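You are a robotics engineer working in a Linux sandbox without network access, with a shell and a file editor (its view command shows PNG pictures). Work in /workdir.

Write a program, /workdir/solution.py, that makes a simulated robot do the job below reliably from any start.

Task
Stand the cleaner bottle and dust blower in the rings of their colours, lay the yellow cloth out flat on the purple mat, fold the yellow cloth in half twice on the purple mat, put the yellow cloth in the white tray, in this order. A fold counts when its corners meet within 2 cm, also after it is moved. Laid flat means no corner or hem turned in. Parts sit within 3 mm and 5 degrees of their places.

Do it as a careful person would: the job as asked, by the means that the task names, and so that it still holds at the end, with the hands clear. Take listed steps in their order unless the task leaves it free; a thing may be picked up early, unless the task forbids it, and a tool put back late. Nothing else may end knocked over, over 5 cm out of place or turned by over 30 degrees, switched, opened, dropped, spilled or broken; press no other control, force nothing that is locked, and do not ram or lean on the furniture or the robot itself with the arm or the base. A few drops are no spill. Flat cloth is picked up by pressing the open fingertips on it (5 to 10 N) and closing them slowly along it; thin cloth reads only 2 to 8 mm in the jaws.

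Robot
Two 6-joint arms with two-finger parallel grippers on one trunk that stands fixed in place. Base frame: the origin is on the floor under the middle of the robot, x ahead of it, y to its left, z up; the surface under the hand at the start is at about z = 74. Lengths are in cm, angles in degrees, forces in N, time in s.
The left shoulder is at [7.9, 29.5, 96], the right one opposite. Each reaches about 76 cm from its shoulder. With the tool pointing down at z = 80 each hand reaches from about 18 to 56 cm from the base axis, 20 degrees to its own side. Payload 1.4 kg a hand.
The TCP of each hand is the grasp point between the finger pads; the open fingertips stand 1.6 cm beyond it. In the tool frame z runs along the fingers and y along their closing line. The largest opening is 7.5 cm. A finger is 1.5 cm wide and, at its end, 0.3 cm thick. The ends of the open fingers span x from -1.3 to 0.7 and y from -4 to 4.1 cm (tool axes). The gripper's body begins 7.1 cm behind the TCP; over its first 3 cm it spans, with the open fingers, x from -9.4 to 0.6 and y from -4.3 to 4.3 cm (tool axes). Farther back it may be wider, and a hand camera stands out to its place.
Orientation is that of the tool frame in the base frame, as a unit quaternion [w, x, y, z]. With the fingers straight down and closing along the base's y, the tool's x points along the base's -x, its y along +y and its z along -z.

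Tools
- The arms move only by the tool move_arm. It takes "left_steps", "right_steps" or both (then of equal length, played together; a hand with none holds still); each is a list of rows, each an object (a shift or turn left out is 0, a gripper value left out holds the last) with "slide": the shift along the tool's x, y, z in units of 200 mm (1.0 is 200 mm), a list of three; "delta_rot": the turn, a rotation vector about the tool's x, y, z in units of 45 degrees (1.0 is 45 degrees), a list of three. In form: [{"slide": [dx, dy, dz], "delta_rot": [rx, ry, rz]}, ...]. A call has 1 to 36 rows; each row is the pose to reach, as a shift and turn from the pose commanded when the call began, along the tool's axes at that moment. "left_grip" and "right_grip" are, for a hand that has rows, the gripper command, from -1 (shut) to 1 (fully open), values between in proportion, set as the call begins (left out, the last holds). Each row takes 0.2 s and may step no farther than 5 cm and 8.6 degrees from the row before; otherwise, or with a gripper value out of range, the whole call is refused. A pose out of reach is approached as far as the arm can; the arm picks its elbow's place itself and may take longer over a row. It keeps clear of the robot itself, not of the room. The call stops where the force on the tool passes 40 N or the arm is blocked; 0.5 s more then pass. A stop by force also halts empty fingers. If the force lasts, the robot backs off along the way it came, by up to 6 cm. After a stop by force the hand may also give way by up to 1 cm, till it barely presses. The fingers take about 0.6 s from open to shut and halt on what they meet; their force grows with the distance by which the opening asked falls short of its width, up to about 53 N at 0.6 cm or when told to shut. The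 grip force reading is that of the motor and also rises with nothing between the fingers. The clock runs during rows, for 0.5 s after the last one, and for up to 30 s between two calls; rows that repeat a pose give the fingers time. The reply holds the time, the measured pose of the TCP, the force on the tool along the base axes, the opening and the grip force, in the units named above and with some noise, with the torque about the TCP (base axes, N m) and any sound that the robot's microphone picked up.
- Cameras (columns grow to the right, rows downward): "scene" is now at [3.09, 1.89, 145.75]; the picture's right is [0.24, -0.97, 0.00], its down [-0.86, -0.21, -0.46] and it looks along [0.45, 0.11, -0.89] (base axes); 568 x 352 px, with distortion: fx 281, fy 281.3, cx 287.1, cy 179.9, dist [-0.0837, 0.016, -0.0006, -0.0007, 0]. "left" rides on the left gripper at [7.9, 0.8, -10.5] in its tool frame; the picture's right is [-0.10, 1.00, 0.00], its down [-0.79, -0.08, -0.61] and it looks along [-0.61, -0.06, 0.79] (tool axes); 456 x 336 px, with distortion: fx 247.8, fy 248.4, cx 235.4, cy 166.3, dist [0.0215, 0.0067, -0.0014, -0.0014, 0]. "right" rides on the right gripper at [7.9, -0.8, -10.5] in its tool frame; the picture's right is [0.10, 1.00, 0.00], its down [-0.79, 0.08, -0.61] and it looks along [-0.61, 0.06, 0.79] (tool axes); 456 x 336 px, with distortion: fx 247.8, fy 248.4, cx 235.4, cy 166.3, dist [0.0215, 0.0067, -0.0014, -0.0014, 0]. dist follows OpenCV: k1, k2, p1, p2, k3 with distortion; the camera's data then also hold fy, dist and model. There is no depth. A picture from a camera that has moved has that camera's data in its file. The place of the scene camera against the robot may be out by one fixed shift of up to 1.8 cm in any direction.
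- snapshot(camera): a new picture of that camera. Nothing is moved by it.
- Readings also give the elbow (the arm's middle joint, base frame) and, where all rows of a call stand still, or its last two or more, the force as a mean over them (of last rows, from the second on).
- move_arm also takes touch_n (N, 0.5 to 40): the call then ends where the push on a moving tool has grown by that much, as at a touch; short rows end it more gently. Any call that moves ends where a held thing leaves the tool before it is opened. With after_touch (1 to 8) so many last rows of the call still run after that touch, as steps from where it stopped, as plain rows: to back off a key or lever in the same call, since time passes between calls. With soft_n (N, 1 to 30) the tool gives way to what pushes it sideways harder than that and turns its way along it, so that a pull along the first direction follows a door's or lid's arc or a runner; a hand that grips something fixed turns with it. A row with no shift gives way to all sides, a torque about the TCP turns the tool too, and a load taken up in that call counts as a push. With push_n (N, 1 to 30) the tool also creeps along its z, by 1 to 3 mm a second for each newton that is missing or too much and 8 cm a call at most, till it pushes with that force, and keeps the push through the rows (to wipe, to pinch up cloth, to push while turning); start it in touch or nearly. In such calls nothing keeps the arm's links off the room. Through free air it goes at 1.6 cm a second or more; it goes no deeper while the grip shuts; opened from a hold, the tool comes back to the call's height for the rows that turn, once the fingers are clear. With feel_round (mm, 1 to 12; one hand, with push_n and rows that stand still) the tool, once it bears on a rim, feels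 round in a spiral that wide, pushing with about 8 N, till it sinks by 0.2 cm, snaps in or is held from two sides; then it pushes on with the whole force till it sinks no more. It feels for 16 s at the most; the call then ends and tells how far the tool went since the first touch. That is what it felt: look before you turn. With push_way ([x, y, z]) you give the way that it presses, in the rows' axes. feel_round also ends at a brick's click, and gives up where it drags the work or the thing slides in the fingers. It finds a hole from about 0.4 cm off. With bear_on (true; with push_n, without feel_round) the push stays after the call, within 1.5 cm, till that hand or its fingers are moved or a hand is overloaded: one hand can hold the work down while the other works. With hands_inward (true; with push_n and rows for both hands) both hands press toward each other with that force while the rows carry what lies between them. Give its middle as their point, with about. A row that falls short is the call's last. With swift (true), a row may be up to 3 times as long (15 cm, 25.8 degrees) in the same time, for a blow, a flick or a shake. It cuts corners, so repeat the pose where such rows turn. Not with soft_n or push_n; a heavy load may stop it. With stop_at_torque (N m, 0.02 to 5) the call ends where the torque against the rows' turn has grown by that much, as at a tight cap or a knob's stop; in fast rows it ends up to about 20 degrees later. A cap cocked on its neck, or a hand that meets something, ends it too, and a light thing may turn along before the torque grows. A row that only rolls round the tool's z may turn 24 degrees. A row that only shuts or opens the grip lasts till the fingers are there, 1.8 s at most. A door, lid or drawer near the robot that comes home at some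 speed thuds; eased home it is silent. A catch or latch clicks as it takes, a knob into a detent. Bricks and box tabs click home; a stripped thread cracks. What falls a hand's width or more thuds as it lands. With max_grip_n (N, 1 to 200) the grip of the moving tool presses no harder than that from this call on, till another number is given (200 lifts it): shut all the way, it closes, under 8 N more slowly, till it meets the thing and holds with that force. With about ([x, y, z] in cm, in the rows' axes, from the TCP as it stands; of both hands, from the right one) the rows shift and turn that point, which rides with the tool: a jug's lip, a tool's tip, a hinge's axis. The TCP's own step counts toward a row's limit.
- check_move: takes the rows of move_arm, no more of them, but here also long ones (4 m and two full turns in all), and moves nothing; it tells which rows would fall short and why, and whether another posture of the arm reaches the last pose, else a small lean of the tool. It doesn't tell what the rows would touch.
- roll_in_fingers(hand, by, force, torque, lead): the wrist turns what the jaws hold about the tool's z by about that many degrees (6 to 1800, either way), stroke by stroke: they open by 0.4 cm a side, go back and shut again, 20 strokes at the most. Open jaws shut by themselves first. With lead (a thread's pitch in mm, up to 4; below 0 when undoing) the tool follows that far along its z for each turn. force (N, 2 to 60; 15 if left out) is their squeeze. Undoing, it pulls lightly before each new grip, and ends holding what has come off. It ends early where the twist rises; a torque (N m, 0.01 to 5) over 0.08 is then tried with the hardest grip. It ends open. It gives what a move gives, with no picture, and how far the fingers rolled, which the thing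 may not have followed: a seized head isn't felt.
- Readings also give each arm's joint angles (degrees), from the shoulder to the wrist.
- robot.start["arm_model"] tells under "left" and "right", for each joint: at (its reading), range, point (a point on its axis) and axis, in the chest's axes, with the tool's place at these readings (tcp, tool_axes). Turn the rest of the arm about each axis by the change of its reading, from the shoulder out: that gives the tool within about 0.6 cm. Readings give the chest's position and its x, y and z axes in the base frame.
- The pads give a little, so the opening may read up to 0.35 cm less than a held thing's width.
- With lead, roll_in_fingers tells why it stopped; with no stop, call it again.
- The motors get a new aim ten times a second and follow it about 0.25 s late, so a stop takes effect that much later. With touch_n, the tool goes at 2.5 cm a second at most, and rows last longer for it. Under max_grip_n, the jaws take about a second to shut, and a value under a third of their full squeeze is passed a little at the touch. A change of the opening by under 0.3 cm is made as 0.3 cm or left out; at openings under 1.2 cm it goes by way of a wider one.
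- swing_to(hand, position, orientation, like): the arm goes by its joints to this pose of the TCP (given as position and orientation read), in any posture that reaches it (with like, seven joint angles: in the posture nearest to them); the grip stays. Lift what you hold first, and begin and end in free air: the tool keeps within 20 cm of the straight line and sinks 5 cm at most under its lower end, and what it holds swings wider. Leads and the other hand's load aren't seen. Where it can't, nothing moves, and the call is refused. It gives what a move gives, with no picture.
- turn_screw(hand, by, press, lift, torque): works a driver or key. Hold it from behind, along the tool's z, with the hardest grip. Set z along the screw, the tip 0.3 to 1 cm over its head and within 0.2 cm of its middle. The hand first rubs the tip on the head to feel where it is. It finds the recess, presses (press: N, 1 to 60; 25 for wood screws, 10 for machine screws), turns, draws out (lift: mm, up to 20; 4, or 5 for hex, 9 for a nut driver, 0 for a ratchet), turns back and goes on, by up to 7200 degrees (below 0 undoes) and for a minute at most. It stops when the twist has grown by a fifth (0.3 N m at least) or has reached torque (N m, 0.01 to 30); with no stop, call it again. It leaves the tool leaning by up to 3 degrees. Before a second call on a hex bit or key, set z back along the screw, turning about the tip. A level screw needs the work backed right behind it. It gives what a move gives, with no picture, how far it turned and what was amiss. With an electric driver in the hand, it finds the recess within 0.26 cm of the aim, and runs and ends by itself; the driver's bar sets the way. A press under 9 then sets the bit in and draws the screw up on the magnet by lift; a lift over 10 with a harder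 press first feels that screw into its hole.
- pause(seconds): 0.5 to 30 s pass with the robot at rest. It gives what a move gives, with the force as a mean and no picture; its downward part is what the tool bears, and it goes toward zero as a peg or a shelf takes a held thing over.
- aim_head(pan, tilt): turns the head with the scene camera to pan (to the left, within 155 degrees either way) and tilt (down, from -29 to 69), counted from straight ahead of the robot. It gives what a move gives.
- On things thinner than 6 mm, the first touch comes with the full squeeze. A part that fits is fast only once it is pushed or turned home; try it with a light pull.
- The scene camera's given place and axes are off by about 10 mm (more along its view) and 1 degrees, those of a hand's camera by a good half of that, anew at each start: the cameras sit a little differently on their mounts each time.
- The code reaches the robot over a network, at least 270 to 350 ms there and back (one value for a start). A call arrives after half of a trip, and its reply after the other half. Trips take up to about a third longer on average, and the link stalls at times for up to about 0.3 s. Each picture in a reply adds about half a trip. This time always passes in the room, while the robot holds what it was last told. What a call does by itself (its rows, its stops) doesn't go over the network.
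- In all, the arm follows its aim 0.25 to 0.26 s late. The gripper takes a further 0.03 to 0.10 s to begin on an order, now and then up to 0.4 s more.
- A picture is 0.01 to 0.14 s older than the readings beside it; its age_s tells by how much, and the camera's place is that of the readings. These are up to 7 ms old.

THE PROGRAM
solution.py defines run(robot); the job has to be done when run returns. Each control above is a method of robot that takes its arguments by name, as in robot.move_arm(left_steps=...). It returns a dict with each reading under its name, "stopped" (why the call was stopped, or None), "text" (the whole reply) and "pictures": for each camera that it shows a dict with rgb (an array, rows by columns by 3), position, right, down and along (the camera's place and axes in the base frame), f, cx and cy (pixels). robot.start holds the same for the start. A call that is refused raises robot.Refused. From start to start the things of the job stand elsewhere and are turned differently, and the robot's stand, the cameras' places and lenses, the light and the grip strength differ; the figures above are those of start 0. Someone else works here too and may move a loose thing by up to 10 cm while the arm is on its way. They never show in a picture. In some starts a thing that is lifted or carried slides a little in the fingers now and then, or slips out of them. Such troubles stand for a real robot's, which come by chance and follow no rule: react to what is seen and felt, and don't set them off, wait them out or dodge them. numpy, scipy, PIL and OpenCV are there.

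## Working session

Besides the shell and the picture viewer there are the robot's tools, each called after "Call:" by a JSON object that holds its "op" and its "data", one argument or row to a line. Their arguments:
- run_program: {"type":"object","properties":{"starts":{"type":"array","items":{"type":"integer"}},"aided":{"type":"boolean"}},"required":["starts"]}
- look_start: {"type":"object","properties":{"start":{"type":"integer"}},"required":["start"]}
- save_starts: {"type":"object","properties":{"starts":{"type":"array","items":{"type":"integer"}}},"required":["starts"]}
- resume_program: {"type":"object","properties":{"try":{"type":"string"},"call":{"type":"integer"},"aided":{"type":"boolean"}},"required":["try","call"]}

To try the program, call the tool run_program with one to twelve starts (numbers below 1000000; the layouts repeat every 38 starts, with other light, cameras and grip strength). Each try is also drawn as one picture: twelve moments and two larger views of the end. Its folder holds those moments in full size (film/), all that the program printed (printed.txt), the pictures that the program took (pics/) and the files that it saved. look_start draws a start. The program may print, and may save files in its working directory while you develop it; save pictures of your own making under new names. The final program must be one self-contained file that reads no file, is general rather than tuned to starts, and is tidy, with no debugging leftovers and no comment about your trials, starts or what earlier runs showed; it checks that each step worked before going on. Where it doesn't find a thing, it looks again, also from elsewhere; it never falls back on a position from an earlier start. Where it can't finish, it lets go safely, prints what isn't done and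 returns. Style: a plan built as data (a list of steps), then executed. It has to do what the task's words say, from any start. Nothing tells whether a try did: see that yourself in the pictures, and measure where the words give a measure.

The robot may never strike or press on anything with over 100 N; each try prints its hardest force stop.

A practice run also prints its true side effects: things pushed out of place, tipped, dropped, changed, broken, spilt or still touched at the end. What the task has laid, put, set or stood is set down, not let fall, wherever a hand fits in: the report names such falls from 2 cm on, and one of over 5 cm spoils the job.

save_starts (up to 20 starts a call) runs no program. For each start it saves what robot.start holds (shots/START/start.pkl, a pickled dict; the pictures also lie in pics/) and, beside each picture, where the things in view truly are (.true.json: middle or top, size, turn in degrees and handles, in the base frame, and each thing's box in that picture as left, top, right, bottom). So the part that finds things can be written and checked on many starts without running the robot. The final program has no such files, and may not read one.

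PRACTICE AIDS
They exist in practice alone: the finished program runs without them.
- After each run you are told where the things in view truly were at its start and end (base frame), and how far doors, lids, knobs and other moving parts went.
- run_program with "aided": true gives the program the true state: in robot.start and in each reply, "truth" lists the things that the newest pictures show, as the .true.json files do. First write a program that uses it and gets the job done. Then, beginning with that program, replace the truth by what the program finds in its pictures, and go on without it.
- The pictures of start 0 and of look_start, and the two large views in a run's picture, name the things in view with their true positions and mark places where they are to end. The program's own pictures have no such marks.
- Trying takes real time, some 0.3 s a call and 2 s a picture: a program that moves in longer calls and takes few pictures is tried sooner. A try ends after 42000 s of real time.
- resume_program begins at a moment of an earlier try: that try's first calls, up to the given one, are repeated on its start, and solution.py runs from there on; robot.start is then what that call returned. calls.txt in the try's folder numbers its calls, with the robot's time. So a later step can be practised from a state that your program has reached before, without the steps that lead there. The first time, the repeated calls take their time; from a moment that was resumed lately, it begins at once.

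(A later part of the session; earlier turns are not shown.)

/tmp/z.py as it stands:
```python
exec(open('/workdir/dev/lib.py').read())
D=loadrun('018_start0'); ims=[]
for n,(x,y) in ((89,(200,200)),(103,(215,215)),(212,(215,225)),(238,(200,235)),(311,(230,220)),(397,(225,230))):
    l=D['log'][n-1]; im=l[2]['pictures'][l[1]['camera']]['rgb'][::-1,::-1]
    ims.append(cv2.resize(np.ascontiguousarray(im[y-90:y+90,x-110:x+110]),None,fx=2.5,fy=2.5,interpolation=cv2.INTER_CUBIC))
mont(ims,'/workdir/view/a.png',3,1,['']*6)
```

```bash
cd /workdir && cat src/60_job.py src/50_sheet.py src/20_rig.py; cat dev/e31*; ls dev; cat dev/b.sh
```

```text
# ---------------------------------------------------------------- the job

# Poses for the survey: distance from the arm's base, bearing from the mat's middle, height, turn, lean.
LOOKS = [(30, 0, 27, 0, 15), (33, -16, 22, 60, 10), (40, 0, 29, 35, 35), (41, 8, 21, 75, 5), (50, 0, 22, 0, 30),
         (41, -8, 21, -75, 5), (40, 0, 29, -35, 35), (33, 16, 22, -60, 10), (26, 0, 21, 0, -8)]

PLATE = np.array([17.5, 42.0, 88.0])            # how far the robot's own plate reaches ahead, aside and up
# How far a way rises over its higher end and swerves to its left; None leaves that to the joints.
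DETOURS = [(None, 0), (0, 0), (4, 0), (None, 5), (None, -5), (0, 7), (0, -7), (0, None), (8, 0), (0, 13), (0, -13), (12, 0), (6, 10), (6, -10)]
ARMS_APART = 3.5                                # the robot keeps its arms this far from each other


def box_distance(beyond):
    """Distance from a box, given how far points lie beyond its faces."""
    return length(np.maximum(beyond, 0)) + np.minimum(beyond.max(-1), 0)


class Worker:
    """Moves and looks that every step of the job needs."""

    def __init__(self, robot):
        self.rig = Rig(robot)
        self.arms = self.rig.arms
        self.survey = Survey(self.rig)
        self.poses = {}         # where the bottle and the blower were last seen
        self.tray = None        # its middle and turn

    @property
    def table(self):
        return self.survey.table

    def parked(self, hand):
        way = self.survey.mat_yaw + (42 if hand == "left" else -12)
        return at(self.arms[hand].linkage.base + 19 * heading(way), self.table + 26), facing(way, 7)

    def is_parked(self, hand):
        return length(self.arms[hand].pose[0] - self.parked(hand)[0]) < 3.5

    def park(self, *hands):
        """Gets hands out of the way; where one has crossed to the other's side, the farther one goes first."""
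        hands = sorted(hands or HANDS, key=lambda hand: -self.arms[hand].pose[0][0])
        crossed = any(SIGN[hand] * self.arms[hand].pose[0][1] < -5 for hand in hands)
        for group in [hands] * (not crossed) + [[hand] for hand in hands] * 2:
            ways = {hand: self.route(hand, self.parked(hand)) for hand in group if not self.is_parked(hand)}
            if ways:
                self.rig.move(ways, opening=JAWS)

    def in_tray(self, spot, height=TRAY_FLOOR):
        return at(self.tray[0] + turn([0, 0, self.tray[1]])[:2, :2] @ spot, self.table + height)

    def free_space(self, points, ignore):
        """Distance of each point from all on and round the table that a hand must not hit."""
        height = points[:, 2] - self.table
        x, y = self.survey.to_mat(points).T
        gaps = [MAT[0] / 2 - x, y + 52,
                box_distance(np.c_[points[:, 0], np.abs(points[:, 1]), points[:, 2]] - PLATE)]
        gaps += [box_distance(np.c_[length(points[:, :2] - arm.linkage.base) - 7, points[:, 2] - 104]) for arm in self.arms.values()]
        if self.tray:
            x, y = ((points[:, :2] - self.tray[0]) @ turn([0, 0, self.tray[1]])[:2, :2]).T
            rim = box_distance(np.abs(np.c_[x, y]) - TRAY / 2)
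            walls = np.minimum(np.abs(rim), np.maximum(np.abs(x - 8.6), rim))
            gaps.append(box_distance(np.c_[walls - 0.3, height - TRAY_RIM - 0.8]))
        for thing, (base, frame) in self.poses.items():
            if thing is not ignore:
                local = (points - base) @ frame
                gaps.append(box_distance(np.c_[length(local[:, :2]) - thing.radius, local[:, 2] - thing.height, -local[:, 2]]))
        return np.min(gaps, 0)

    def margin(self, hand, poses, ignore=None, load=None):
        """The least room, in cm, that the hand and the joints have at these poses; a load is a thing and its hold."""
        balls = [hand_balls()]
        if load:
            ignore, (base, frame) = load
            balls.append([(*(base + frame[:, 2] * level), ignore.radius) for level in np.arange(1.5, ignore.height - 1, 2.5)])
        balls = np.vstack(balls)
        points = np.vstack([position + balls[:, :3] @ axes.T for position, axes in poses])
        may_touch = np.tile(balls[:, 2] > -3, len(poses))
        gaps = np.minimum(self.free_space(points, ignore), points[:, 2] - self.table + 2.5 * may_touch)
        arm, neighbour = self.arms[hand], self.arms[other(hand)]
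        beside = neighbour.balls(neighbour.goal)
        return min((gaps - np.tile(balls[:, 3], len(poses))).min(),
                   *(min(arm.slack(pose) / 4, room_between(arm.balls(pose), beside) - ARMS_APART) for pose in poses))

    def route(self, hand, goal, load=None):
        """Way points to a pose: straight if that is clear, else over or round what stands in the way."""
        arm = self.arms[hand]
        start = arm.goal
        joints = [arm.linkage.inverse(*pose) for pose in (start, goal)]
        side = at(unit(left_of(goal[0][:2] - start[0][:2])), 0)
        enough = min(2.5, self.margin(hand, [start, goal], load=load) - 0.1)
        tried = []
        for rise, aside in DETOURS:
            way = []
            for share in (0.12, 0.3, 0.5, 0.7, 0.88):
                position, axes = arm.linkage.forward(joints[0] + (joints[1] - joints[0]) * share)
                if aside is not None:
                    position = between(start, goal, share)[0] + side * aside * math.sin(math.pi * share) ** 0.5
                if rise is not None:
                    position[2] = max(start[0][2], goal[0][2]) + rise
                way.append((position, axes))
            way.append(goal)
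            tried.append((self.margin(hand, [row[0] for row in in_steps([start], zip(way), 3, 20)], load=load), way))
            if tried[-1][0] >= enough:
                return way
        return max(tried, key=lambda entry: entry[0])[1]

    def travel(self, hand, goal, load=None, **options):
        return self.rig.move({hand: self.route(hand, goal, load)}, **options)

    def tips(self, hand):
        """Where the fingertips of a hand were last sent, with the tool's axes."""
        position, axes = self.arms[hand].goal
        return position + TIP * axes[:, 2], axes

    def reaching(self, hand, tips):
        """The tool's pose for given fingertips, pitched outward and turned back as far as the arm's reach and wrist demand."""
        arm = self.arms[hand]
        hinge = at(heading(arm.bearing_to(tips[0]) - 90), 0)
        tried = []
        for pitch in range(95):
            axes = turn(hinge * pitch) @ tips[1]
            roll = arm.linkage.inverse(tips[0] - TIP * axes[:, 2], axes)[5] - arm.offsets[5]
            axes = axes @ turn(UP * arm.linkage.sign * (np.clip(roll, *(arm.linkage.limits[5] + [7.5, -7.5])) - roll))
            pose = tips[0] - TIP * axes[:, 2], axes
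            tried.append((arm.slack(pose), pose))
            if tried[-1][0] > 7:
                break
        return max(tried, key=lambda entry: entry[0])[1]

    def sweep(self, ways, step=2.2, **options):
        """Moves the fingertips of the hands through their way points at an even pace."""
        rows = in_steps([self.tips(hand) for hand in ways], zip(*ways.values()), step, 6)
        ways = {hand: [self.reaching(hand, tips) for tips in way] for hand, way in zip(ways, zip(*rows))}
        return self.rig.move(ways, step=4.5, **options)

    def find_mat(self):
        view = self.survey.view("scene", self.rig.robot.start["pictures"]["scene"])
        for pan in (None, 0, -40, 40):
            if pan is not None:
                self.rig.call("aim_head", pan=pan, tilt=58)
                view = self.survey.look("scene")
            if self.survey.find_mat(view):
                return
        raise Trouble("the purple mat is not in sight")

    def calibrate(self):
        survey = self.survey
        self.find_mat()
        self.park()
        self.rig.call("aim_head", pan=bearing(survey.from_mat([0, 3])), tilt=60)
        view = survey.look("scene")
        survey.find_mat(view)
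        survey.add(view)
        for hand, arm in self.arms.items():
            views = []
            for reach, swing, height, twist, lean in LOOKS:
                way = arm.bearing_to(survey.mat_middle) + swing
                pose = at(arm.linkage.base + reach * heading(way), self.table + height), facing(way + twist, lean)
                if arm.slack(pose) > 2:
                    self.rig.move({hand: pose}, hold=1)
                    views.append(survey.look(hand))
                    survey.add(views[-1])
            survey.add_fingers(views)
            self.park(hand)
        if survey.solve() > 1.5:
            raise Trouble("the cameras do not agree on the mat's place")

    def overview(self):
        """A picture of the bench with both arms out of the way."""
        self.park()
        return self.survey.look("scene")

    def locate_tray(self, view):
        near = self.tray or (self.survey.from_mat([-14, 36]), self.survey.mat_yaw)
        score, middle, yaw = find_tray(view, self.table, *near)
        if score > 0.09:
            self.tray = middle, yaw
        return score > 0.09


# ---------------------------------------------------------------- the cloth in a picture

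SIDE = 35.4
DIAGONAL = SIDE * math.sqrt(2)
INSET = 2.1             # from a hem to the middle of a pinch whose ridge crosses it


def own_fingers(view):
    """Mask of what a hand's own fingers and body hide from its camera."""
    mask = np.zeros(view.hue.shape, np.uint8)
    if view.name in HANDS:
        finger = np.array([(x, view.gap / 2 + y, z) for z, xs, ys in ((TIP, (-0.8, 0.7), (0, 0.4)), (-7, (-9.4, 0.7), (0, 2.4)))
                           for x in xs for y in ys])
        body = np.array([(x, y, z) for x in (-9.4, 0.7) for y in (-6.2, 6.2) for z in (-6.8, -9)])
        for part in (finger, finger * [1, -1, 1], body):
            pixels = view.project(view.hand_pose[0] + part @ view.hand_pose[1].T)
            cv2.fillConvexPoly(mask, cv2.convexHull(np.clip(pixels, -2000, 2000).astype(np.int32)), 1)
    return cv2.dilate(mask, np.ones((13, 13)))


class Sheet:
    """The outline of the cloth on the table, anticlockwise, as one picture shows it."""

    SPACING = 0.25

    def __init__(self, view, survey, height=0.2):
        pixels = np.argwhere(view.colour("yellow"))[:, ::-1]
        x, y = survey.to_mat(view.on_plane(pixels, survey.table)).T
        mask = np.zeros(view.hue.shape, np.uint8)
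        mask[pixels[:, 1], pixels[:, 0]] = (np.abs(x) < MAT[0] / 2 + 0.5) & (np.abs(y) < 53)
        patches = outlines(cv2.morphologyEx(mask, cv2.MORPH_OPEN, np.ones((3, 3))), 150)
        if not patches:
            raise Setback("the yellow cloth is not in sight")
        patches.sort(key=lambda outline: -cv2.contourArea(outline.astype(np.float32)))
        patches = [self.traced(view, pixels, survey.table + height) for pixels in patches]
        self.points, self.sure = patches[0][:, :2], patches[0][:, 2] > 0.99
        self.share = cv2.contourArea(self.points.astype(np.float32)) / SIDE ** 2
        self.borders = np.vstack([np.c_[rows[:, :2], -outward(rows[:, :2])][rows[:, 2] > 0.99] for rows in patches])

    def traced(self, view, pixels, z):
        """Evenly spaced points of an outline, with whether each is a true edge."""
        normals = outward(pixels, 2)
        pixels = steepest(view.smooth @ np.float32([0.5, 0.5, -1]), pixels, -normals, 2)[0]
        sure = view.shows(pixels, 4) & (sample(own_fingers(view), pixels) == 0)
        rows = np.c_[view.on_plane(pixels, z)[:, :2].clip(-150, 150), sure]
        if cv2.contourArea(rows[:, :2].astype(np.float32), True) < 0:
            rows = rows[::-1]
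        along = np.cumsum(length(rows[:, :2] - np.roll(rows[:, :2], 1, 0)))
        return np.array([np.interp(np.arange(0, along[-1], self.SPACING), along, column, period=along[-1]) for column in rows.T]).T

    def extreme(self, way):
        """Index of the point that lies farthest along a way."""
        return (self.points @ way).argmax()

    def tip_near(self, place, way):
        """The point that stands out farthest along a way near a place, or that place if none is to be seen."""
        close = (length(self.points - place) < 5) & self.sure
        index = np.where(close, self.points @ way, -np.inf).argmax()
        return self.points[index] if close[np.arange(index - 2, index + 3) % len(close)].all() else place

    def inner_points(self):
        """Points inside of the outline, the farthest from it first."""
        points, contour = self.points.mean(0) + grid(18, 2), self.points.astype(np.float32)
        depths = np.array([cv2.pointPolygonTest(contour, point.tolist(), True) for point in points])
        return points[np.argsort(-depths)[:(depths > 2).sum()]]

    def side_grip(self, index, other_end, side, least):
        """Where to pinch the side that leaves a hem's end, beyond what is turned in there, and how far that is from the hem."""
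        tip, out = self.points[index], unit(self.points[index] - other_end)
        depths, widths = ((self.points[(index + side * np.arange(90)) % len(self.points)] - tip) @ np.c_[side * left_of(out), out]).T
        margins = least + np.array([0, 1.6, 3.2])
        before, width, beyond = (np.interp(margins + step, np.maximum.accumulate(depths), widths) for step in (-2, 0, 2))
        best = np.maximum(beyond - before, 1.2).argmin()
        return tip + margins[best] * side * left_of(out) + (width[best] - INSET) * out, margins[best]

    def hems(self, index, span=4.0):
        """The directions in which the outline leaves one of its points."""
        steps = round(span / self.SPACING)
        return [unit(self.points[(index + way * steps) % len(self.points)] - self.points[index]) for way in (1, -1)]

    def corner(self, index, span=4.0):
        """A point of the outline, the way into the cloth from it and its inner angle."""
        ahead, back = self.hems(index, span)
        angle = (bearing(back) - bearing(ahead)) % 360
        return self.points[index], heading(bearing(ahead) + angle / 2), angle

    def tips(self):
        """Indices of the points that stand out, the sharpest first."""
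        found = []
        for index in sorted({self.extreme(heading(way)) for way in range(0, 360, 15)}, key=lambda k: max(self.corner(k)[2], 60)):
            if self.sure[index] and all(length(self.points[index] - self.points[known]) > 3 for known in found):
                found.append(index)
        return found

    def bulge(self, first, last):
        """How far the outline from one point on to another strays from their chord."""
        points = self.points[np.arange(first, first + (last - first) % len(self.points) + 1) % len(self.points)]
        return np.abs((points - points[0]) @ left_of(unit(points[-1] - points[0]))).max()

    def edge_offset(self, place, inward, reach, span=1.6, straight=0.8):
        """How far inward of a place the edge runs that has the cloth on that side."""
        across, along = ((self.borders[:, :2] - place) @ np.c_[inward, left_of(inward)]).T
        near = (np.abs(across) < reach) & (np.abs(along) < span) & (self.borders[:, 2:4] @ inward > straight)
        if near.sum() < 4:
            raise Setback("the yellow cloth is not where it was seen")
        return np.median(across[near])


class Quad:
    """The four straight edges that fit an outline best."""

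    def __init__(self, sheet, yaw):
        box = cv2.boxPoints(cv2.minAreaRect(sheet.points.astype(np.float32)))
        yaw += wrap(bearing(box[1] - box[0]) - yaw, 90)
        indices = [sheet.extreme(heading(yaw + way)) for way in (-135, -45, 45, 135)]
        self.tips = tips = sheet.points[indices]
        self.angles = np.array([sheet.corner(index, 3)[2] for index in indices])
        normals, offsets = [], []
        for a, b in zip(tips, np.roll(tips, -1, 0)):
            along, across = ((sheet.points - a) @ np.c_[unit(b - a), left_of(unit(b - a))]).T
            points = np.vstack([a, b, sheet.points[(np.abs(across) < 2.5) & (along > 1) & (along < length(b - a) - 1)]])
            line = cv2.fitLine(points.astype(np.float32), cv2.DIST_L1, 0, 0.01, 0.01).ravel().astype(float)
            normals.append(left_of(line[:2]) * np.sign(line[:2] @ (b - a)))
            offsets.append(normals[-1] @ line[2:])
        normals, offsets = np.array(normals), np.array(offsets)
        # Anticlockwise from the near right corner; the sides are the right, far, left and near one.
        self.corners = np.array([np.linalg.lstsq(normals[[k - 1, k]], offsets[[k - 1, k]], rcond=None)[0] for k in range(4)])
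        self.sides = length(np.roll(self.corners, -1, 0) - self.corners)
        self.middle = self.corners.mean(0)
        self.left = unit(self.corners[2:].sum(0) - self.corners[:2].sum(0))
        self.ahead = -left_of(self.left)
        self.ragged = np.abs((sheet.points @ normals.T - offsets).min(1)).max()
        self.blunt = length(sheet.points - self.corners[:, None]).min(1)

    def hems(self, k):
        return unit(self.corners[[(k + 1) % 4, k - 1]] - self.corners[k])

    def measures(self, depth, width, leeway):
        """Whether its sides are as long as given."""
        return np.abs(self.sides - [depth, width, depth, width]).max() < leeway


def bare_hem(view, z, middle, way, ends):
    """How far the lower hem of a fold stands out at two places along it, or None; the upper hem shows as a dark line."""
    along, across = np.arange(-14, 14.1, 0.5), np.arange(-3, 8, 0.05)
    pixels = view.project(at(middle + along[:, None, None] * left_of(way) + across[:, None] * way, z))
    light = sample(view.rgb @ np.float32([0.5, 0.5, 0]), pixels) + 1
    yellow = sample(view.colour("yellow"), pixels) > 0.5
    seen = (yellow[:, :120].sum(1) > 10) & ~yellow[:, 0] & view.shows(pixels[:, 40]) & (sample(own_fingers(view), pixels[:, 70]) == 0)
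    if seen.sum() < 20:
        raise Setback("the yellow cloth is not where it was seen")
    dips = 1 - light / cv2.morphologyEx(light, cv2.MORPH_CLOSE, np.ones((1, 15)))
    dips = np.array([np.roll(row, -first)[:100] for row, first in zip(dips[seen], yellow[seen].argmax(1))])
    dips[:, :4] = 0
    dips = cv2.GaussianBlur(np.minimum(dips, 0.3), (9, 1), 2)
    lines = grid(3.5, 0.05) + 1
    at_along = lines.mean(1)[:, None] + np.diff(lines) * along[seen] / np.diff(ends)
    scores = dips[np.arange(len(dips)), np.clip(np.round(at_along / 0.05).astype(int), 0, 99)].mean(1)
    return lines[scores.argmax()] - 0.2 if scores.max() > 0.06 else None


# ---------------------------------------------------------------- the robot

# Balls (x, y, z, radius in the tool's frame) that cover a finger, from its inner face on, and the rest of the hand.
FINGER_BALLS = np.array([(0, 0.15, 1, 0.6), (-1, 0.7, -2, 1.4), (-1, 1, -5.5, 1.5), (-4, 1, -5.5, 1.5), (-8, 1, -7, 1.5)])
HAND_BALLS = np.array([(-4.4, 0, -12, 4.6), (-4.4, 0, -17, 4.5), (8, 0, -11, 2.4)])
LIMB_RADII = (7.0, 5.5, 4.5)


def hand_balls(opening=JAWS):
    finger = FINGER_BALLS + [0, opening / 2, 0, 0]
    return np.vstack([finger, finger * [1, -1, 1, 1], HAND_BALLS])


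def room_between(a, b):
    """The least distance between two sets of balls."""
    return (length(a[:, None, :3] - b[:, :3]) - a[:, 3:] - b[:, 3]).min()


class Arm:
    """One arm: its linkage, its calibration and the pose that it was last told."""

    def __init__(self, hand, start):
        self.hand = hand
        self.linkage = Linkage(start["arm_model"][hand], np.array(start["chest position"], float))
        self.offsets = np.zeros(6)
        self.take(start)
        self.told = self.read
        self.adrift = False

    def take(self, reply):
        w, x, y, z = reply[self.hand + "_orientation"]
        self.read = np.array(reply[self.hand + "_position"], float), Rotation.from_quat([x, y, z, w]).as_matrix()
        self.joints = self.linkage.inverse(*self.read)
        self.gap = reply[self.hand + "_finger_gap"]
        self.force = np.array(reply.get(self.hand + "_mean force", reply[self.hand + "_ft_force"]), float)

    @property
    def pose(self):
        """Where the tool truly is."""
        return self.linkage.forward(self.joints + self.offsets)

    @property
    def goal(self):
        """Where the tool would truly be if it had followed its last command exactly."""
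        return self.linkage.forward(self.linkage.inverse(*self.told) + self.offsets)

    def command_for(self, pose):
        q = self.linkage.inverse(*pose)
        if q[2] <= self.linkage.crook:
            return pose
        return self.linkage.forward(q - self.offsets)

    def slack(self, pose):
        return self.linkage.slack(self.linkage.inverse(*pose) - self.offsets)

    def bearing_to(self, point):
        return bearing(np.asarray(point)[:2] - self.linkage.base)

    def balls(self, pose):
        """Balls that cover the whole arm when its tool has a pose."""
        joints, hand = self.linkage.chain(self.linkage.inverse(*pose))[0], hand_balls(4.5)
        limbs = [np.c_[np.linspace(a, b, 6), np.full(6, radius)] for a, b, radius in zip(joints, joints[1:], LIMB_RADII)]
        return np.vstack(limbs + [np.c_[pose[0] + hand[:, :3] @ pose[1].T, hand[:, 3]]])


def between(a, b, share):
    return a[0] + (b[0] - a[0]) * share, a[1] @ turn(turn_of(a[1].T @ b[1]) * share)


def shifted(pose, shift):
    return pose[0] + shift, pose[1]


def in_steps(starts, legs, step, twist=7.5):
    """Cuts the legs of a way into steps; a leg holds one pose for each hand."""
    rows = []
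    for leg in legs:
        count = max(max(length(b[0] - a[0]) / step, length(turn_of(a[1].T @ b[1])) / twist) for a, b in zip(starts, leg))
        count = max(1, math.ceil(count))
        rows += [[between(a, b, (i + 1) / count) for a, b in zip(starts, leg)] for i in range(count)]
        starts = leg
    return rows


class Rig:
    """The robot, moved by true poses in the base frame."""

    def __init__(self, robot):
        self.robot = robot
        self.arms = {hand: Arm(hand, robot.start) for hand in HANDS}

    def call(self, name, **arguments):
        reply = getattr(self.robot, name)(**arguments)
        if "left_position" in reply:
            for arm in self.arms.values():
                arm.take(reply)
        return reply

    def move(self, ways, step=3.5, hold=0, opening=None, exact=False, **options):
        """Moves the hands through their way points, step cm a row; says whether they got through.

        With exact, the command makes up for how far each hand now rests off its last command."""
        arms = [self.arms[hand] for hand in ways]
        ways = [way if isinstance(way, list) else [way] for way in ways.values()]
        if exact:
            ways = [[shifted(pose, np.clip(arm.goal[0] - arm.pose[0], -1, 1)) for pose in way] for arm, way in zip(arms, ways)]
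        rows = in_steps([arm.goal for arm in arms], zip(*ways), step)
        rows = [[arm.command_for(pose) for arm, pose in zip(arms, row)] for row in rows + rows[-1:] * hold]
        rows = in_steps([arm.told for arm in arms], rows, 4.9, 8.4)
        for first in range(0, len(rows), 36):
            part = rows[first:first + 36]
            arguments = dict(options)
            for arm, poses in zip(arms, zip(*part)):
                position, axes = arm.told
                arguments[arm.hand + "_steps"] = [{"slide": ((p - position) @ axes / 20).round(6).tolist(),
                                                   "delta_rot": (turn_of(axes.T @ a) / 45).round(6).tolist()} for p, a in poses]
                if opening is not None:
                    arguments[arm.hand + "_grip"] = 2 * opening / JAWS - 1
            reply = self.call("move_arm", **arguments)
            yielding = "push_n" in options or "soft_n" in options
            short = bool(reply["stopped"])
            for arm, pose in zip(arms, part[-1]):
                short |= not yielding and (length(arm.read[0] - pose[0]) > 2.5 or length(turn_of(arm.read[1].T @ pose[1])) > 8)
            for arm, pose in zip(arms, part[-1]):
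                arm.told = arm.read if short or yielding or arm.adrift else pose
                arm.adrift = short or yielding
            if short:
                return False
        return True

    def grip(self, hands, opening, **options):
        """Opens or shuts fingers with the hands at rest."""
        for hand in hands:
            options.update({hand + "_steps": [{}], hand + "_grip": 2 * opening / JAWS - 1})
        self.call("move_arm", **options)
SETBACKS = 1; ROUNDS = 9
def _saved(name):
    def f(s, r, *a): save_state(s.worker, '%s%d' % (name, len(LOG)))
    return f
after(Folder, 'fold_once', _saved('strip')); after(Folder, 'fold_twice', _saved('packet'))
after(Spreader, 'lay_roughly', lambda s, r: TAG.__setitem__(0, 'rough'))
after(Spreader, 'trail', lambda s, r: TAG.__setitem__(0, 'trail'))
after(Spreader, 'lay', lambda s, r, *a: TAG.__setitem__(0, 'zed'))
after(Spreader, 'stretch', lambda s, r, *a: TAG.__setitem__(0, 'stretched'))
after(Spreader, 'smooth', lambda s, r, *a: TAG.__setitem__(0, 'smoothed'))
_spread = Spreader.spread
def spread(s):
    try: _spread(s)
    except Trouble: s.is_flat(s.survey_bench()); raise
Spreader.spread = spread
run = guarded(whole)
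SETBACKS = 0
b.sh
base.py
calib.py
calib2.py
calls.py
cam.py
cl.py
cu.py
d.sh
e1.py
e10.py
e11.py
e12.py
e13.py
e14.py
e15.py
e16.py
e17.py
e18.py
e19.py
e2.py
e20.py
e21.py
e22.py
e23.py
e3.py
e30.py
e31.py
e32.py
e33.py
e34.py
e35.py
e36.py
e37.py
e38.py
e39.py
e4.py
e40.py
e41.py
e42.py
e43.py
e44.py
e45.py
e46.py
e47.py
e48.py
e49.py
e5.py
e50.py
e51.py
e52.py
e53.py
e54.py
e55.py
e56.py
e57.py
e58.py
e59.py
e6.py
e60.py
e61.py
e62.py
e63.py
e64.py
e65.py
e66.py
e67.py
e68.py
e69.py
e7.py
e70.py
e8.py
e80.py
e81.py
e82.py
e83.py
e84.py
e85.py
e86.py
e87.py
e88.py
e9.py
e90.py
e91.py
e92.py
e93.py
e94.py
e95.py
e96.py
e97.py
e98.py
e99.py
f.py
first.py
g.py
hooks.py
k1.py
k2.py
k3.py
k4.py
k5.py
k6.py
k7.py
k8.py
kin.py
lib.py
mock.py
mont.py
off.py
p.py
pin.py
q.py
r.py
rect.py
replay.py
rolls.py
rp.py
s.sh
sa.py
sb.py
sc.py
sd.py
sdall.sh
seq.py
sl.py
t.py
t1.py
t2.py
t3.py
t4.py
t5.py
t6.py
t7.py
t8.py
t9.py
top.py
tv.py
v.py
w.py
wm.py
x.py
y.py
y_old.py
z.py
zi.py
zz.py
#!/bin/bash
cd /workdir; cat src/*.py dev/hooks.py dev/x.py dev/y.py ${2:+dev/$2.py} dev/$1.py > solution.py; python -m py_compile solution.py && echo built
```

```bash
cd /workdir && cat dev/hooks.py dev/x.py dev/y.py dev/z.py dev/e99.py
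```

```text
import pickle, time, sys, os
TAGS = []; TAG = [None]; WORK = []
LOG = []
OUT = open('dbg.txt', 'w')
np.set_printoptions(suppress=True, linewidth=220, precision=2)
def dbg(*a): print('[%d]' % len(LOG), *a, file=OUT, flush=True)
_call = Rig.call
def _logged(self, name, **kw):
    t0 = time.time()
    r = _call(self, name, **kw)
    LOG.append((name, {k: (v if not k.endswith('_steps') else len(v)) for k, v in kw.items()}, {k: v for k, v in r.items() if k != 'text'}, time.time() - t0))
    if name == 'snapshot':
        f = sys._getframe(1); names = []
        while f and len(names) < 1:
            if f.f_code.co_name not in ('look', 'sheet', 'overview', 'g', 'call', '<lambda>'): names.append(f.f_code.co_name)
            f = f.f_back
        TAGS.append((TAG[0] or names[0], len(LOG))); TAG[0] = None
        c = next((t for t in r.get('truth', []) if 'cloth' in t['name']), None)
        if c and kw['camera'] == 'scene' and WORK and WORK[0].tray and WORK[1:]: dbg('  <%s>' % TAGS[-1][0], cloth_text(c))
    for k, v in r.items():
        if 'out of reach' in k: dbg('   REACH', k[:10], v[:120])
    if r.get('stopped') and not (kw.get('touch_n') and 'as much as was asked' in r['stopped']): dbg('   STOPPED', r['stopped'][:150])
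    return r
Rig.call = _logged
def truth(robot, key, top=False):
    for r in [l[2] for l in LOG[::-1]] + [robot.start]:
        for t in r.get('truth', []):
            if key in t['name'] and ('top' in t) == top: return t
def dump(robot, extra=None):
    os.makedirs('img', exist_ok=True)
    for n, l in enumerate(LOG):
        for c, pic in l[2].get('pictures', {}).items():
            name = 'img/%d%s.png' % (n + 1, c); cv2.imwrite(name, np.asarray(pic['rgb'])[..., ::-1]); pic['rgb'] = name
    pickle.dump(dict(start=robot.start, log=LOG, extra=extra), open('log.pkl', 'wb'))
def short(v):
    if isinstance(v, Shape): return v.name
    if isinstance(v, View): return '<%s>' % getattr(v, 'name', '')
    if isinstance(v, np.ndarray):
        if v.shape == (3, 3): return 'R(z=%s)' % v[:, 2].round(2)
        return str(v.round(2)) if v.size < 13 else '<%s>' % (v.shape,)
    if isinstance(v, (tuple, list)): return '(' + ', '.join(short(x) for x in v[:6]) + ')'
    if isinstance(v, dict): return '{' + ', '.join(f'{short(k)}: {short(x)}' for k, x in v.items()) + '}'
    if isinstance(v, (float, np.floating)): return '%.2f' % v
    return str(v)[:40]
def trace(cls, *names, args=False):
    for name in names:
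        def make(f, name):
            def g(self, *a, **k):
                t0 = time.process_time(); r = f(self, *a, **k)
                dbg(name, short(a) if args else '', '->', short(r), '(%.1fs)' % (time.process_time() - t0) if time.process_time() - t0 > 1 else ''); return r
            return g
        setattr(cls, name, make(getattr(cls, name), name))
def save_state(w, name):
    sv = w.survey
    pickle.dump(dict(state=sv.state, prior=sv.prior, mounts=sv.mounts, tray=w.tray, poses={t.name: p for t, p in w.poses.items()}, told={h: a.told for h, a in w.arms.items()},
                     start={k: v for k, v in w.rig.robot.start.items() if k in ('arm_model', 'chest position')}, call=len(LOG)), open(name + '.pkl', 'wb'))
    dbg('saved', name)
def load_state(robot, path):
    S = pickle.load(open('/workdir/runs/' + path + '.pkl', 'rb'))
    robot.start.update(S['start'])
    w = Worker(robot); sv = w.survey; sv.state, sv.prior, sv.mounts, w.tray = S['state'], S['prior'], S['mounts'], S['tray']
    for t in RINGS:
        if t.name in S['poses']: w.poses[t] = S['poses'][t.name]
    for h, a in w.arms.items(): a.offsets = sv.state[sv.PARTS[h]][:6]; a.told = S['told'][h]
    return w
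def now(): return next((l[2]['t'] for l in LOG[::-1] if 't' in l[2]), 0)
def own(C):
    w = WORK[0]; tm = truth(w.rig.robot, 'mat', True); C = np.array(C, float)
    return at(w.survey.from_mat((C[:, :2] - tm['top'][:2]) @ turn([0, 0, 45 * round(w.survey.mat_yaw / 45)])[:2, :2]), C[:, 2] - 74) if tm else C
def cloth_text(c):
    C = own(c['own_corners'])
    return 't=%.0f open %.2f top %.1f ' % (now(), c['lies_open'], c['top_z'] - 74) + ' '.join('(%.1f %.1f %.1f)' % tuple(p) for p in C) + ' sides ' + str(length(C - np.roll(C, -1, 0)).round(1))
def peek(tag, cam='scene'):
    TAG[0] = tag; return WORK[0].survey.look(cam)
def after(cls, name, f):
    old = getattr(cls, name)
    def g(self, *a, **k):
        r = old(self, *a, **k); f(self, r, *a, **k); return r
    setattr(cls, name, g)
def before(cls, name, f):
    old = getattr(cls, name)
    def g(self, *a, **k):
        f(self, *a, **k); return old(self, *a, **k)
    setattr(cls, name, g)
def start_number(): return int(os.getcwd().split('start')[-1])
def watch_margin(w, ways, **k):
    for h, way in ways.items():
        rows = in_steps([w.tips(h)], zip(way), 4, 20); m = [w.margin(h, [w.reaching(h, r[0])]) for r in rows]
        if min(m) < 0.3: dbg('   margin', h, '%.1f' % min(m), 'at', rows[int(np.argmin(m))][0][0])
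before(Worker, 'sweep', watch_margin)
import traceback
def true_cloth():
    c = next((t for t in LOG[-1][2].get('truth', []) if 'cloth' in t['name']), None)
    return (own(c['own_corners']), c) if c else (None, None)
def gaps_text(kind, way=None):
    C, c = true_cloth()
    if C is None: return ''
    C = C @ turn([0, 0, bearing(way) if way is not None else WORK[0].survey.mat_yaw + (FIRST_WAY if kind == 1 else SECOND_WAY - 90)])
    D = length(C[:, None] - C[None])
    if kind == 1:
        pairs = min((((0, 1), (2, 3)), ((0, 3), (1, 2))), key=lambda p: max(D[q] for q in p))
        out = []
        for a, b in sorted(pairs, key=lambda q: -C[q[0], 1]):
            if C[a, 2] < C[b, 2]: a, b = b, a
            out.append('%.2f (%.1f %.1f %.1f)' % (D[a, b], *(C[a] - C[b])))
        return 'max %.2f  L %s R %s' % (max(D[q] for q in pairs), *out)
    m = C.mean(0) * [1, 1, 0]
    return 'max %.2f ' % D.max() + ' '.join('(%.1f %.1f %.1f)' % tuple(p - m) for p in C[np.argsort(-C[:, 2])])
def quad_text(s, q):
    t = 'ang %s tipsides %s ' % (q.angles.round(), length(q.tips - np.roll(q.tips, -1, 0)).round(1)) + 'sides %s ragged %.1f blunt %s mid %s yaw %.0f' % (q.sides.round(1), q.ragged, q.blunt.round(1), s.on_bench(q.middle).round(1), bearing(q.ahead) - s.survey.mat_yaw)
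    return t
_sb = Setback.__init__
def _setback(self, *a):
    f = sys._getframe(1); names = []
    while f and len(names) < 4: names.append(f.f_code.co_name); f = f.f_back
    dbg('  !! SETBACK', *a, '<'.join(names)); Exception.__init__(self, *a)
Setback.__init__ = _setback
def _init(s, r, robot):
    if not WORK: WORK.append(s)
after(Worker, '__init__', _init)
def _stood(s, r, thing):
    dbg('== stood', thing.name, 't=%.0f' % now())
    if thing is BLOWER: WORK.append(1); save_state(s.worker, 'stood')
after(Stander, 'stand', _stood)
def announce(cls, *names):
    for n in names: before(cls, n, lambda s, *a, n=n, **k: dbg('-- %s' % n, short([x for x in a if isinstance(x, (float, int, str))]), 't=%.0f' % now()))
announce(Spreader, 'trail', 'fetch', 'lay', 'lay_roughly', 'open_out')
announce(Draper, 'put_down')
announce(Folder, 'fold_once', 'fold_twice', 'draw_into_tray')
after(Draper, 'pinch', lambda s, r, points, axes, *a, **k: dbg('   pinched', ' '.join('%s %s yaw %.0f lean %.0f gap %.2f' % (h, s.on_bench(p).round(1), wrap(bearing(axes[h][:2, 1]) - 90), math.degrees(math.acos(min(1, -axes[h][2, 2]))), s.arms[h].gap) for h, p in points.items())))
def _flat(s, r, sheet):
    q = Quad(sheet, s.survey.mat_yaw); dbg('   flat?', r, 'share %.2f' % sheet.share, quad_text(s, q))
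    if r: dbg('== FLAT t=%.0f' % now(), cloth_text(true_cloth()[1]) if true_cloth()[1] else ''); save_state(s.worker, 'flat')
after(Spreader, 'is_flat', _flat)
after(Spreader, 'hems_of', lambda s, r, sheet: dbg('   hems', ' '.join('%.1f:%s-%s' % (f, s.on_bench(sheet.points[a]).round(), s.on_bench(sheet.points[b]).round()) for f, w, (a, b) in r[:3])))
_lying = Folder.lying
def lying(s, way, depth, width, leeway, what):
    caller = sys._getframe(1).f_code.co_name
    TAG[0] = what.replace(' ', '_'); sb = s.survey_bench
    def spy():
        sheet = sb(); dbg('   lying', what, quad_text(s, Quad(sheet, s.survey.mat_yaw + way)))
        return sheet
    s.survey_bench = spy
    try: return _lying(s, way, depth, width, leeway, what)
    finally: del s.survey_bench
Folder.lying = lying
after(Folder, 'in_compartment', lambda s, r: dbg('== TRAY', r, gaps_text(2), 't=%.0f' % now()))
PEEKS = [True]
def ends_text(s, hand, along):
    C = true_cloth()[0]
    if C is None: return ''
    D = length(C[:, :2] - s.fingertips(hand)[:2]); side = (C[:, :2] - s.fingertips(hand)[:2]) @ along
    return '%s gap %.2f +%s -%s' % (hand, s.arms[hand].gap, D[side > 0].round(1), D[side < 0].round(1))
def _fold(s, ahead, end, way, tilt):
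    if PEEKS: peek('pinched'); dbg('   held', *[ends_text(s, h, ahead) for h in HANDS])
def resumed(robot, state):
    w = load_state(robot, state); WORK.append(1); open('state.txt', 'w').write(state)
    for a in w.arms.values(): a.told = a.read; a.adrift = True
    w.rig.move({h: a.goal for h, a in w.arms.items()})
    return w
def run_number(): return int(os.getcwd().split('/')[-1].split('_')[0])
whole = run
def guarded(f):
    def run(robot):
        try: f(robot)
        except (Trouble, Setback) as e: dbg('TROUBLE', e); peek('trouble')
        except Exception: dbg('CRASH', traceback.format_exc())
        finally: dbg('== END t=%.0f' % now()); dump(robot, TAGS)
    return run


after(Folder, 'hem_misses', lambda s, r, *a: dbg('   misses L %.2f R %.2f' % (r['left'], r['right'])))
after(Folder, 'scoop', lambda s, r, q: dbg('   scooped gap', s.arms['left'].gap, 'tips in %.1f' % ((q.corners[1:3].mean(0) - s.fingertips('left')[:2]) @ q.ahead), 'h %.1f' % s.height('left')))
before(Draper, 'slide', lambda s, shifts, *a, **k: dbg('   slide', *['%s %s by %s' % (h, s.on_bench(s.fingertips(h)).round(), v.round(1)) for h, v in shifts.items()]))
for _n in ('stretch', 'smooth'):
    after(Spreader, _n, lambda s, r, q, place, n=_n: dbg('-- %s' % n, place, 'done' if r else 'NOT REACHED', 't=%.0f' % now()))
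def true_thing(thing): return next((t for t in LOG[-1][2].get('truth', []) + LOG[-2][2].get('truth', []) if thing.name in t['name']), None)
def _sight(s, r, hand, thing, hold, spot=None):
    t = true_thing(thing); tm = truth(s.rig.robot, 'mat', True); txt = 'sh %s miss %.2f P %s' % (np.round(s.last[0], 2), s.last[1], s.pitches)
    if r:
        foot, frame = s.held_pose(hand, r[0]); A = turn([0, 0, bearing(s.worker.arms[hand].pose[1][:, 1]) - 90])
        txt += ' hold %s tilt %s' % (r[0][0].round(1), np.degrees((frame[:, 2] @ A)[:2]).round())
        if spot is not None: txt += ' off %s' % ((foot - r[1]) @ A)
        if spot is not None and t and tm: txt += ' ERR %s' % ((foot + frame[:, 2] * thing.height / 2 - r[1] - (np.array(t['centre']) - tm['top'] - [-1.6, 43.3 if thing is BOTTLE else 33.3, .4])) @ A)
    dbg('   sight', txt, 'true tilt', t and t['tilt'])
after(Stander, 'sight', _sight)
after(Stander, 'stands', lambda s, r, v, t: dbg('   stands', v.name, r, np.round(s.last, 2)))
after(Stander, 'locate', lambda s, r, t, *a: dbg('-- locate', t.name, (s.poses[t][0] + s.poses[t][1][:, 2] * t.height / 2).round(1), s.poses[t][1][:, 2], 'true', {k: v for k, v in (truth(s.rig.robot, t.name) or {}).items() if k in ('centre', 'tilt')}, 't=%.0f' % now()))
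after(Stander, 'pick', lambda s, r, h, t, g: dbg('-- pick', h, short(r)))
after(Stander, 'set_down', lambda s, r, h, t, hold, spot, ring: dbg('-- set_down ring', ring, r[0]))
after(Stander, 'lower', lambda s, r, *a: dbg('   lower %.2f' % r))
def corners_now(d, tag='c'):
    peek(tag); return true_cloth()[0]
IDX = {}
def hands_text(d): return ' '.join('%s %s gap %.2f' % (h, (d.fingertips(h) - UP * d.worker.table).round(2), d.arms[h].gap) for h in HANDS)
def name_corners(d):
    C = d.on_bench(true_cloth()[0]); m = C.mean(0)
    for k, p in enumerate(C): IDX['TB'[int(p[0] > m[0])] + 'RL'[int(p[1] > m[1])]] = k
    dbg('corners', IDX)
def layers(tag):
    C = true_cloth()[0]
    if C is None or len(IDX) < 4: return
    P = {n: C[k, :2] for n, k in IDX.items()}; left = unit(P['BL'] - P['BR']); A = np.c_[-left_of(left), left]
    dbg('>> %s L %s R %s lens T %.1f B %.1f z %s' % (tag, (P['TL'] - P['BL']) @ A, (P['TR'] - P['BR']) @ A, length(P['TL'] - P['TR']), length(P['BL'] - P['BR']), C[[IDX[n] for n in ('TL', 'BL', 'TR', 'BR')], 2]))
    return P, A
def packet(tag, way):
    C = true_cloth()[0]
    if C is None or len(IDX) < 4: return
    C = C[[IDX[n] for n in ('TL', 'BL', 'BR', 'TR')]]; Q = (C - C[0] * [1, 1, 0]) @ turn([0, 0, way]) * [-1, 1, 1]
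    dbg('>> %s max %.2f' % (tag, length(C[:, None] - C).max()), ' '.join('(%.1f %.1f %.1f)' % tuple(p) for p in Q))
def _middle(s, r, hand, place, inward, axes):
    C = true_cloth()[0]; t = ''
    if C is not None:
        K = C[np.argsort((C[:, :2] - place) @ inward)]; K = K[:2] if length(K[0] - K[3]) > 34 and abs((K[0] - K[3])[:2] @ inward) > 20 else K
        t = 'true along %.2f' % ((K[:, :2].mean(0) - place) @ left_of(inward))
    dbg('   middle', hand, 'along %.2f in %.2f' % ((r - place) @ left_of(inward), (r - place) @ inward), t)
after(Folder, 'middle_of', _middle)
_lying2 = Folder.lying
def lying(s, way, depth, width, leeway, what):
    try: return _lying2(s, way, depth, width, leeway, what)
    finally:
        if what == 'flat' and true_cloth()[0] is not None: name_corners(s)
        elif what == 'folded': layers('strip')
        elif what == 'folded twice': packet('PACKET', s.survey.mat_yaw + SECOND_WAY)
Folder.lying = lying
after(Folder, 'in_compartment', lambda s, r: packet('TRAY', s.worker.tray[1] + 90))
def _pressed(s, r, points, axes, *a):
    if isinstance(s, Folder): dbg('   pressed', *['%s off %s h %.2f' % (h, (s.fingertips(h)[:2] - p) @ axes[h][:2, :2], s.height(h)) for h, p in points.items()])
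after(Draper, 'press', _pressed)
def _heels(s, hand, point, axes, *a):
    f = sys._getframe(2).f_locals
    if 'miss' in f: dbg('   hem miss %.2f' % f['miss'], 'PUSH' if a else '')
before(Folder, 'press_heels', _heels)
def _notch(s, r, camera='scene', *a):
    f = sys._getframe(2).f_locals
    if 'heel' in f:
        try: dbg('   notch %.2f sides' % (r.edge_offset(f['heel'][:2] + 3 * f['inward'], f['inward'], 5, 1.5, 0) + 3), np.array([r.edge_offset(f['heel'][:2] + k * left_of(f['inward']), f['inward'], 3) for k in (4.5, -4.5)]))
        except Setback: pass
after(Folder, 'sheet', _notch)
def _ridge(s, r, hands, openings, *a):
    if PEEKS and openings[-1] == RIDGE[-1]: peek('tent', 'left'); peek('tent', 'right'); peek('tented'); layers('tented')
after(Folder, 'gather', _ridge)
def corner_view(s, hand, quad, tag, base=0):
    try:
        p = quad.corners[3] + 4 * unit(quad.middle - quad.corners[3])
        s.hover({hand: p}, {hand: facing(bearing(quad.middle - p), 12)}, 6 + base, JAWS); peek(tag, hand)
    except Setback: pass
def _tray_view(s, r):
    if PEEKS: corner_view(s, 'left', Quad(Sheet(s.worker.overview(), s.survey, TRAY_FLOOR + 0.4), s.worker.tray[1] + 90), 'corner', 0.5)
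after(Folder, 'in_compartment', _tray_view)
def _carried(s, r, ways, **k):
    if not (isinstance(s, Folder) and PEEKS): return
    caller = sys._getframe(2).f_code.co_name
    if caller == 'fold':
        f = sys._getframe(2).f_locals; peek('carried')
        if f['tilt']: packet('carried', bearing(f['way']))
        else: layers('carried')
        dbg('     ', hands_text(s))
    else: peek('drawn'); packet('drawn', s.worker.tray[1] + 90)
after(Draper, 'carry', _carried)
def _scooped(s, r, q):
    if PEEKS: peek('scooped', 'left'); packet('scooped', bearing(q.ahead))
after(Folder, 'scoop', _scooped)
def _layers(s, h):
    dbg('   layers', h, 'gap', s.arms[h].gap, 'h %.2f' % s.height(h))
    if PEEKS: peek('layers', h); layers('pinched ' + h)
after(Folder, 'take_ridge', lambda s, r, *a: [_layers(s, h) for h in HANDS])
def _held(s, ahead, end, way, tilt):
    if PEEKS and not tilt: peek('pinched', 'left'); peek('pinched', 'right'); dbg('   held', *[ends_text(s, h, ahead) for h in HANDS])
before(Folder, 'fold', _held)
# draw in stages, and a stroke of the top layer by the truth
_carry1 = Draper.carry
def carry(s, ways, **k):
    if sys._getframe(1).f_code.co_name != 'draw_into_tray':
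        if sys._getframe(1).f_code.co_name == 'fold':
            f = sys._getframe(1).f_locals; PEEKS.clear(); _carry1(s, ways, **k); PEEKS.append(1); apart(s); peek('carried')
            return packet('carried', bearing(f['way'])) if f['tilt'] else layers('carried')
        PEEKS.clear(); _carry1(s, ways, **k); PEEKS.append(1); peek('taut', 'left'); return apart(s)
    for row in ways['left']: _carry1(s, {'left': [row]}, step=k['step'])
Folder.carry = carry
def apart(s): dbg('   apart told %.2f is %.2f' % (length(s.place_of('left') - s.place_of('right')), length((s.fingertips('left') - s.fingertips('right'))[:2])), hands_text(s))
def go(robot):
    w = resumed(robot, '141_start%d/stood' % start_number()); d = Folder(w)
    IDX.update(eval(next(l for l in open('/workdir/runs/141_start%d/dbg.txt' % start_number()) if 'corners {' in l).split('corners')[1]))
    d.fold_twice(); save_state(w, 'packet')
run = guarded(go)
```

```bash
cd /workdir && diff old/v13/85_fold.py src/85_fold.py; ls runs | tail -20; grep -v "^\[[0-9]*\]   <" runs/143_start34/dbg.txt | cut -c1-220 | tail -50
```

```text
7a8
> RIDGE = (7, 5.8, 4.8, 3.9, 3, 2.2)  # the openings by which a ridge is raised across the strip
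77,78c78,79
<         position, _ = self.touching(place + 6 * inward * (axes[:2, 0] @ inward > 0), axes, 0)
<         self.worker.travel(hand, (position - 12.5 * axes[:, 2], axes), opening=0, hold=1, max_grip_n=200)
---
>         tips = shifted(self.above(place + 6 * inward * (axes[:2, 0] @ inward > 0), 0, axes), -12.5 * axes[:, 2])
>         self.worker.travel(hand, self.worker.reaching(hand, tips), opening=0, hold=1, max_grip_n=200)
94d94
<         self.lying(FIRST_WAY, HALF, SIDE, 1.7, "folded")
99c99
<         self.worker.sweep({hand: [self.above(point - heel[:2], 3.5, axes)]}, opening=GATHER, hold=1)
---
>         self.worker.sweep({hand: [self.above(point - heel[:2], 3.5, axes)]}, opening=RIDGE[0], hold=1)
103,110c103,105
<     def take_deeper(self, hand, inward):
<         """Sets the fingertips down again farther along the ridge that stands between them."""
<         self.worker.sweep({hand: [shifted(self.worker.tips(hand), at(far * inward, 1.1)) for far in (0, 1.2)]}, step=0.6)
<         self.settle([hand], FIRM)
< 
<     def pinch_hems(self, place, inward):
<         """Pinches the strip by the middle of its lower hem, which lifts the upper one into the jaws."""
<         hand, axes = "right", facing(bearing(inward), 30)
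---
>     def press_hems(self, place, inward):
>         """Presses on the lower hem and closes the fingers a little, till it is seen to rise between them."""
>         hand, axes = "right", facing(bearing(inward), 34)
112c107
<         for _ in range(6):
---
>         for _ in range(7):
114,126c109,114
<             self.gather([hand], CLOSING[:1])
<             view, height = self.survey.look(hand), heel[2] - 0.15
<             between_fingers = at(heel[:2] + (grid(1, 0.1) * [0.15, 1] + [0.45, 0]) @ [inward, left_of(inward)], height)
<             if sample(view.colour("yellow"), view.project(between_fingers)).mean() < 0.8:
<                 self.gather([hand], CLOSING[1:3])
<                 self.take_deeper(hand, inward)
<                 self.gather([hand], CLOSING[3:])
<                 if self.arms[hand].gap >= EMPTY:
<                     return self.held.add(hand)
<                 miss = 0.5
<             else:
<                 miss = 0.2 + Sheet(view, self.survey, height - self.worker.table).edge_offset(heel[:2], inward, 2.5)
<                 self.bear_down([hand], FIRM, hold=1, opening=GATHER)
---
>             self.gather([hand], RIDGE[1:2])
>             sheet = self.sheet(hand, heel[2] - 0.15 - self.worker.table)
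>             miss = 0.2 + np.mean([sheet.edge_offset(heel[:2] + aside * left_of(inward), inward, 3) for aside in (-4.5, 4.5)])
>             if sheet.edge_offset(heel[:2] + 3 * inward, inward, 5, 1.5, 0) + 3 > miss + 0.3:
>                 return
>             self.bear_down([hand], FIRM, hold=1, opening=RIDGE[0])
128c116
<             aim = aim + 0.6 * miss * inward
---
>             aim = aim + min(0.6 * miss, 0.35) * inward
135,136c123,124
<     def pinch_spine(self, place, inward):
<         """Pinches the strip by the middle of its fold."""
---
>     def press_spine(self, place, inward):
>         """Presses on the middle of the first fold."""
139,146c127,138
<         edge = self.middle_of(hand, place, inward, axes)
<         for depth in (0.3, 1.3):
<             self.press_heels(hand, edge + depth * inward, axes)
<             self.gather([hand], CLOSING)
<             if self.arms[hand].gap >= EMPTY:
<                 return self.held.add(hand)
<             self.rise([hand], 2)
<         raise Setback("the fingers came up empty")
---
>         self.press_heels(hand, self.middle_of(hand, place, inward, axes) + 0.4 * inward, axes)
> 
>     def take_ridge(self, inwards):
>         """Raises a ridge of both layers across the strip, and takes it anew from above, well inside of its ends."""
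>         self.gather(HANDS, RIDGE[1:])
>         self.worker.sweep({hand: [shifted(self.worker.tips(hand), UP)] for hand in HANDS}, step=0.5)
>         self.rig.grip(HANDS, GATHER)
>         self.worker.sweep({hand: [shifted(self.worker.tips(hand), at(shift, 0))] for hand, shift in inwards.items()}, step=0.7, exact=True, hold=1)
>         for opening in (2.5, 1.2, 0):
>             self.rig.grip(HANDS, opening)
>         self.held.update(HANDS)
>         self.carry({hand: [shifted(self.worker.tips(hand), at(-1.2 * unit(shift), 1))] for hand, shift in inwards.items()}, step=0.6)
149,152c141,145
<         """Pinches the strip across its middle, at its hems and at its fold, and lays it down by that line."""
<         quad = self.lying(FIRST_WAY, HALF, SIDE, 1.7, "folded")
<         self.pinch_hems(quad.corners[[0, 3]].mean(0), quad.ahead)
<         self.pinch_spine(quad.corners[1:3].mean(0), -quad.ahead)
---
>         """Takes the strip across its middle, at its hems and at its fold, and lays it down by that line."""
>         quad = self.lying(FIRST_WAY, HALF, SIDE, 2.2, "folded")
>         self.press_spine(quad.corners[1:3].mean(0), -quad.ahead)
>         self.press_hems(quad.corners[[0, 3]].mean(0), quad.ahead)
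>         self.take_ridge({"left": -1.1 * quad.ahead, "right": 1.8 * quad.ahead})
135_start4
136_start4
137_start4
138_start4
139_start4
140_start14
141_start1
141_start12
141_start2
141_start21
141_start25
141_start27
141_start28
141_start3
141_start31
141_start34
141_start5
141_start8
142_start34
143_start34
[1] -- fold_twice () t=590
[2]    lying folded ang [104. 109. 100. 102.] tipsides [17.2 35.2 16.8 35. ] sides [17.9 36.1 17.3 35.5] ragged 0.5 blunt [0.8 0.4 0.3 0.5] mid [41.8  5.3] yaw 49
[2] >> strip L [-1.37  1.46] R [0.5 0.2] lens T 35.3 B 34.0 z [0.2 0.7 0.6 0.5]
[4]    middle left along 0.21 in 0.25 true along 0.73
[9]    pressed left off [ 0.19 -0.14] h 0.43
[11]    middle right along 0.61 in -0.07 true along -0.37
[16]    pressed right off [-0.13 -0.02] h 0.34
[18]    notch 2.74 sides [0.66 0.48]
[26] >> tented L [-1.37  1.6 ] R [0.64 0.05] lens T 31.2 B 29.6 z [0.1 0.6 0.4 0.3]
[34]    apart told 14.02 is 13.94 left [46.4   9.87  1.37] gap 0.28 right [36.96 -0.39  1.57] gap 0.44
[34]    layers left gap 0.28 h 1.37
[35] >> pinched left L [-1.76  1.22] R [0.36 0.49] lens T 28.5 B 27.6 z [0.1 0.6 0.8 0.6]
[35]    layers right gap 0.44 h 1.57
[36] >> pinched right L [-1.76  1.22] R [0.36 0.49] lens T 28.5 B 27.6 z [0.1 0.6 0.8 0.6]
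[37]    apart told 15.62 is 14.27 left [62.68 -5.83 21.25] gap 0.28 right [ 54.41 -17.46  21.59] gap 0.44
[38] >> carried max 3.72 (-0.0 0.0 7.5) (0.0 -1.7 8.2) (2.0 -0.9 6.6) (3.3 -1.8 7.4)
[39]    apart told 15.62 is 14.29 left [45.36  7.35  1.28] gap 0.28 right [36.56 -3.91  2.04] gap 0.42
[40] >> carried max 2.85 (-0.0 0.0 0.1) (-0.3 -2.0 0.2) (1.5 0.2 0.7) (0.7 0.1 1.1)
[45]    lying folded twice ang [ 93. 118. 112.  98.] tipsides [17.3 16.6 16.6 17.5] sides [17.9 18.  17.5 17.8] ragged 0.7 blunt [0.2 1.  1.  0.2] mid [46.3 -1.5] yaw 141
[45] >> PACKET max 2.85 (-0.0 0.0 0.1) (-0.3 -2.0 0.2) (1.5 0.2 0.7) (0.8 0.1 1.1)
[45] saved packet
[45] == END t=672
```

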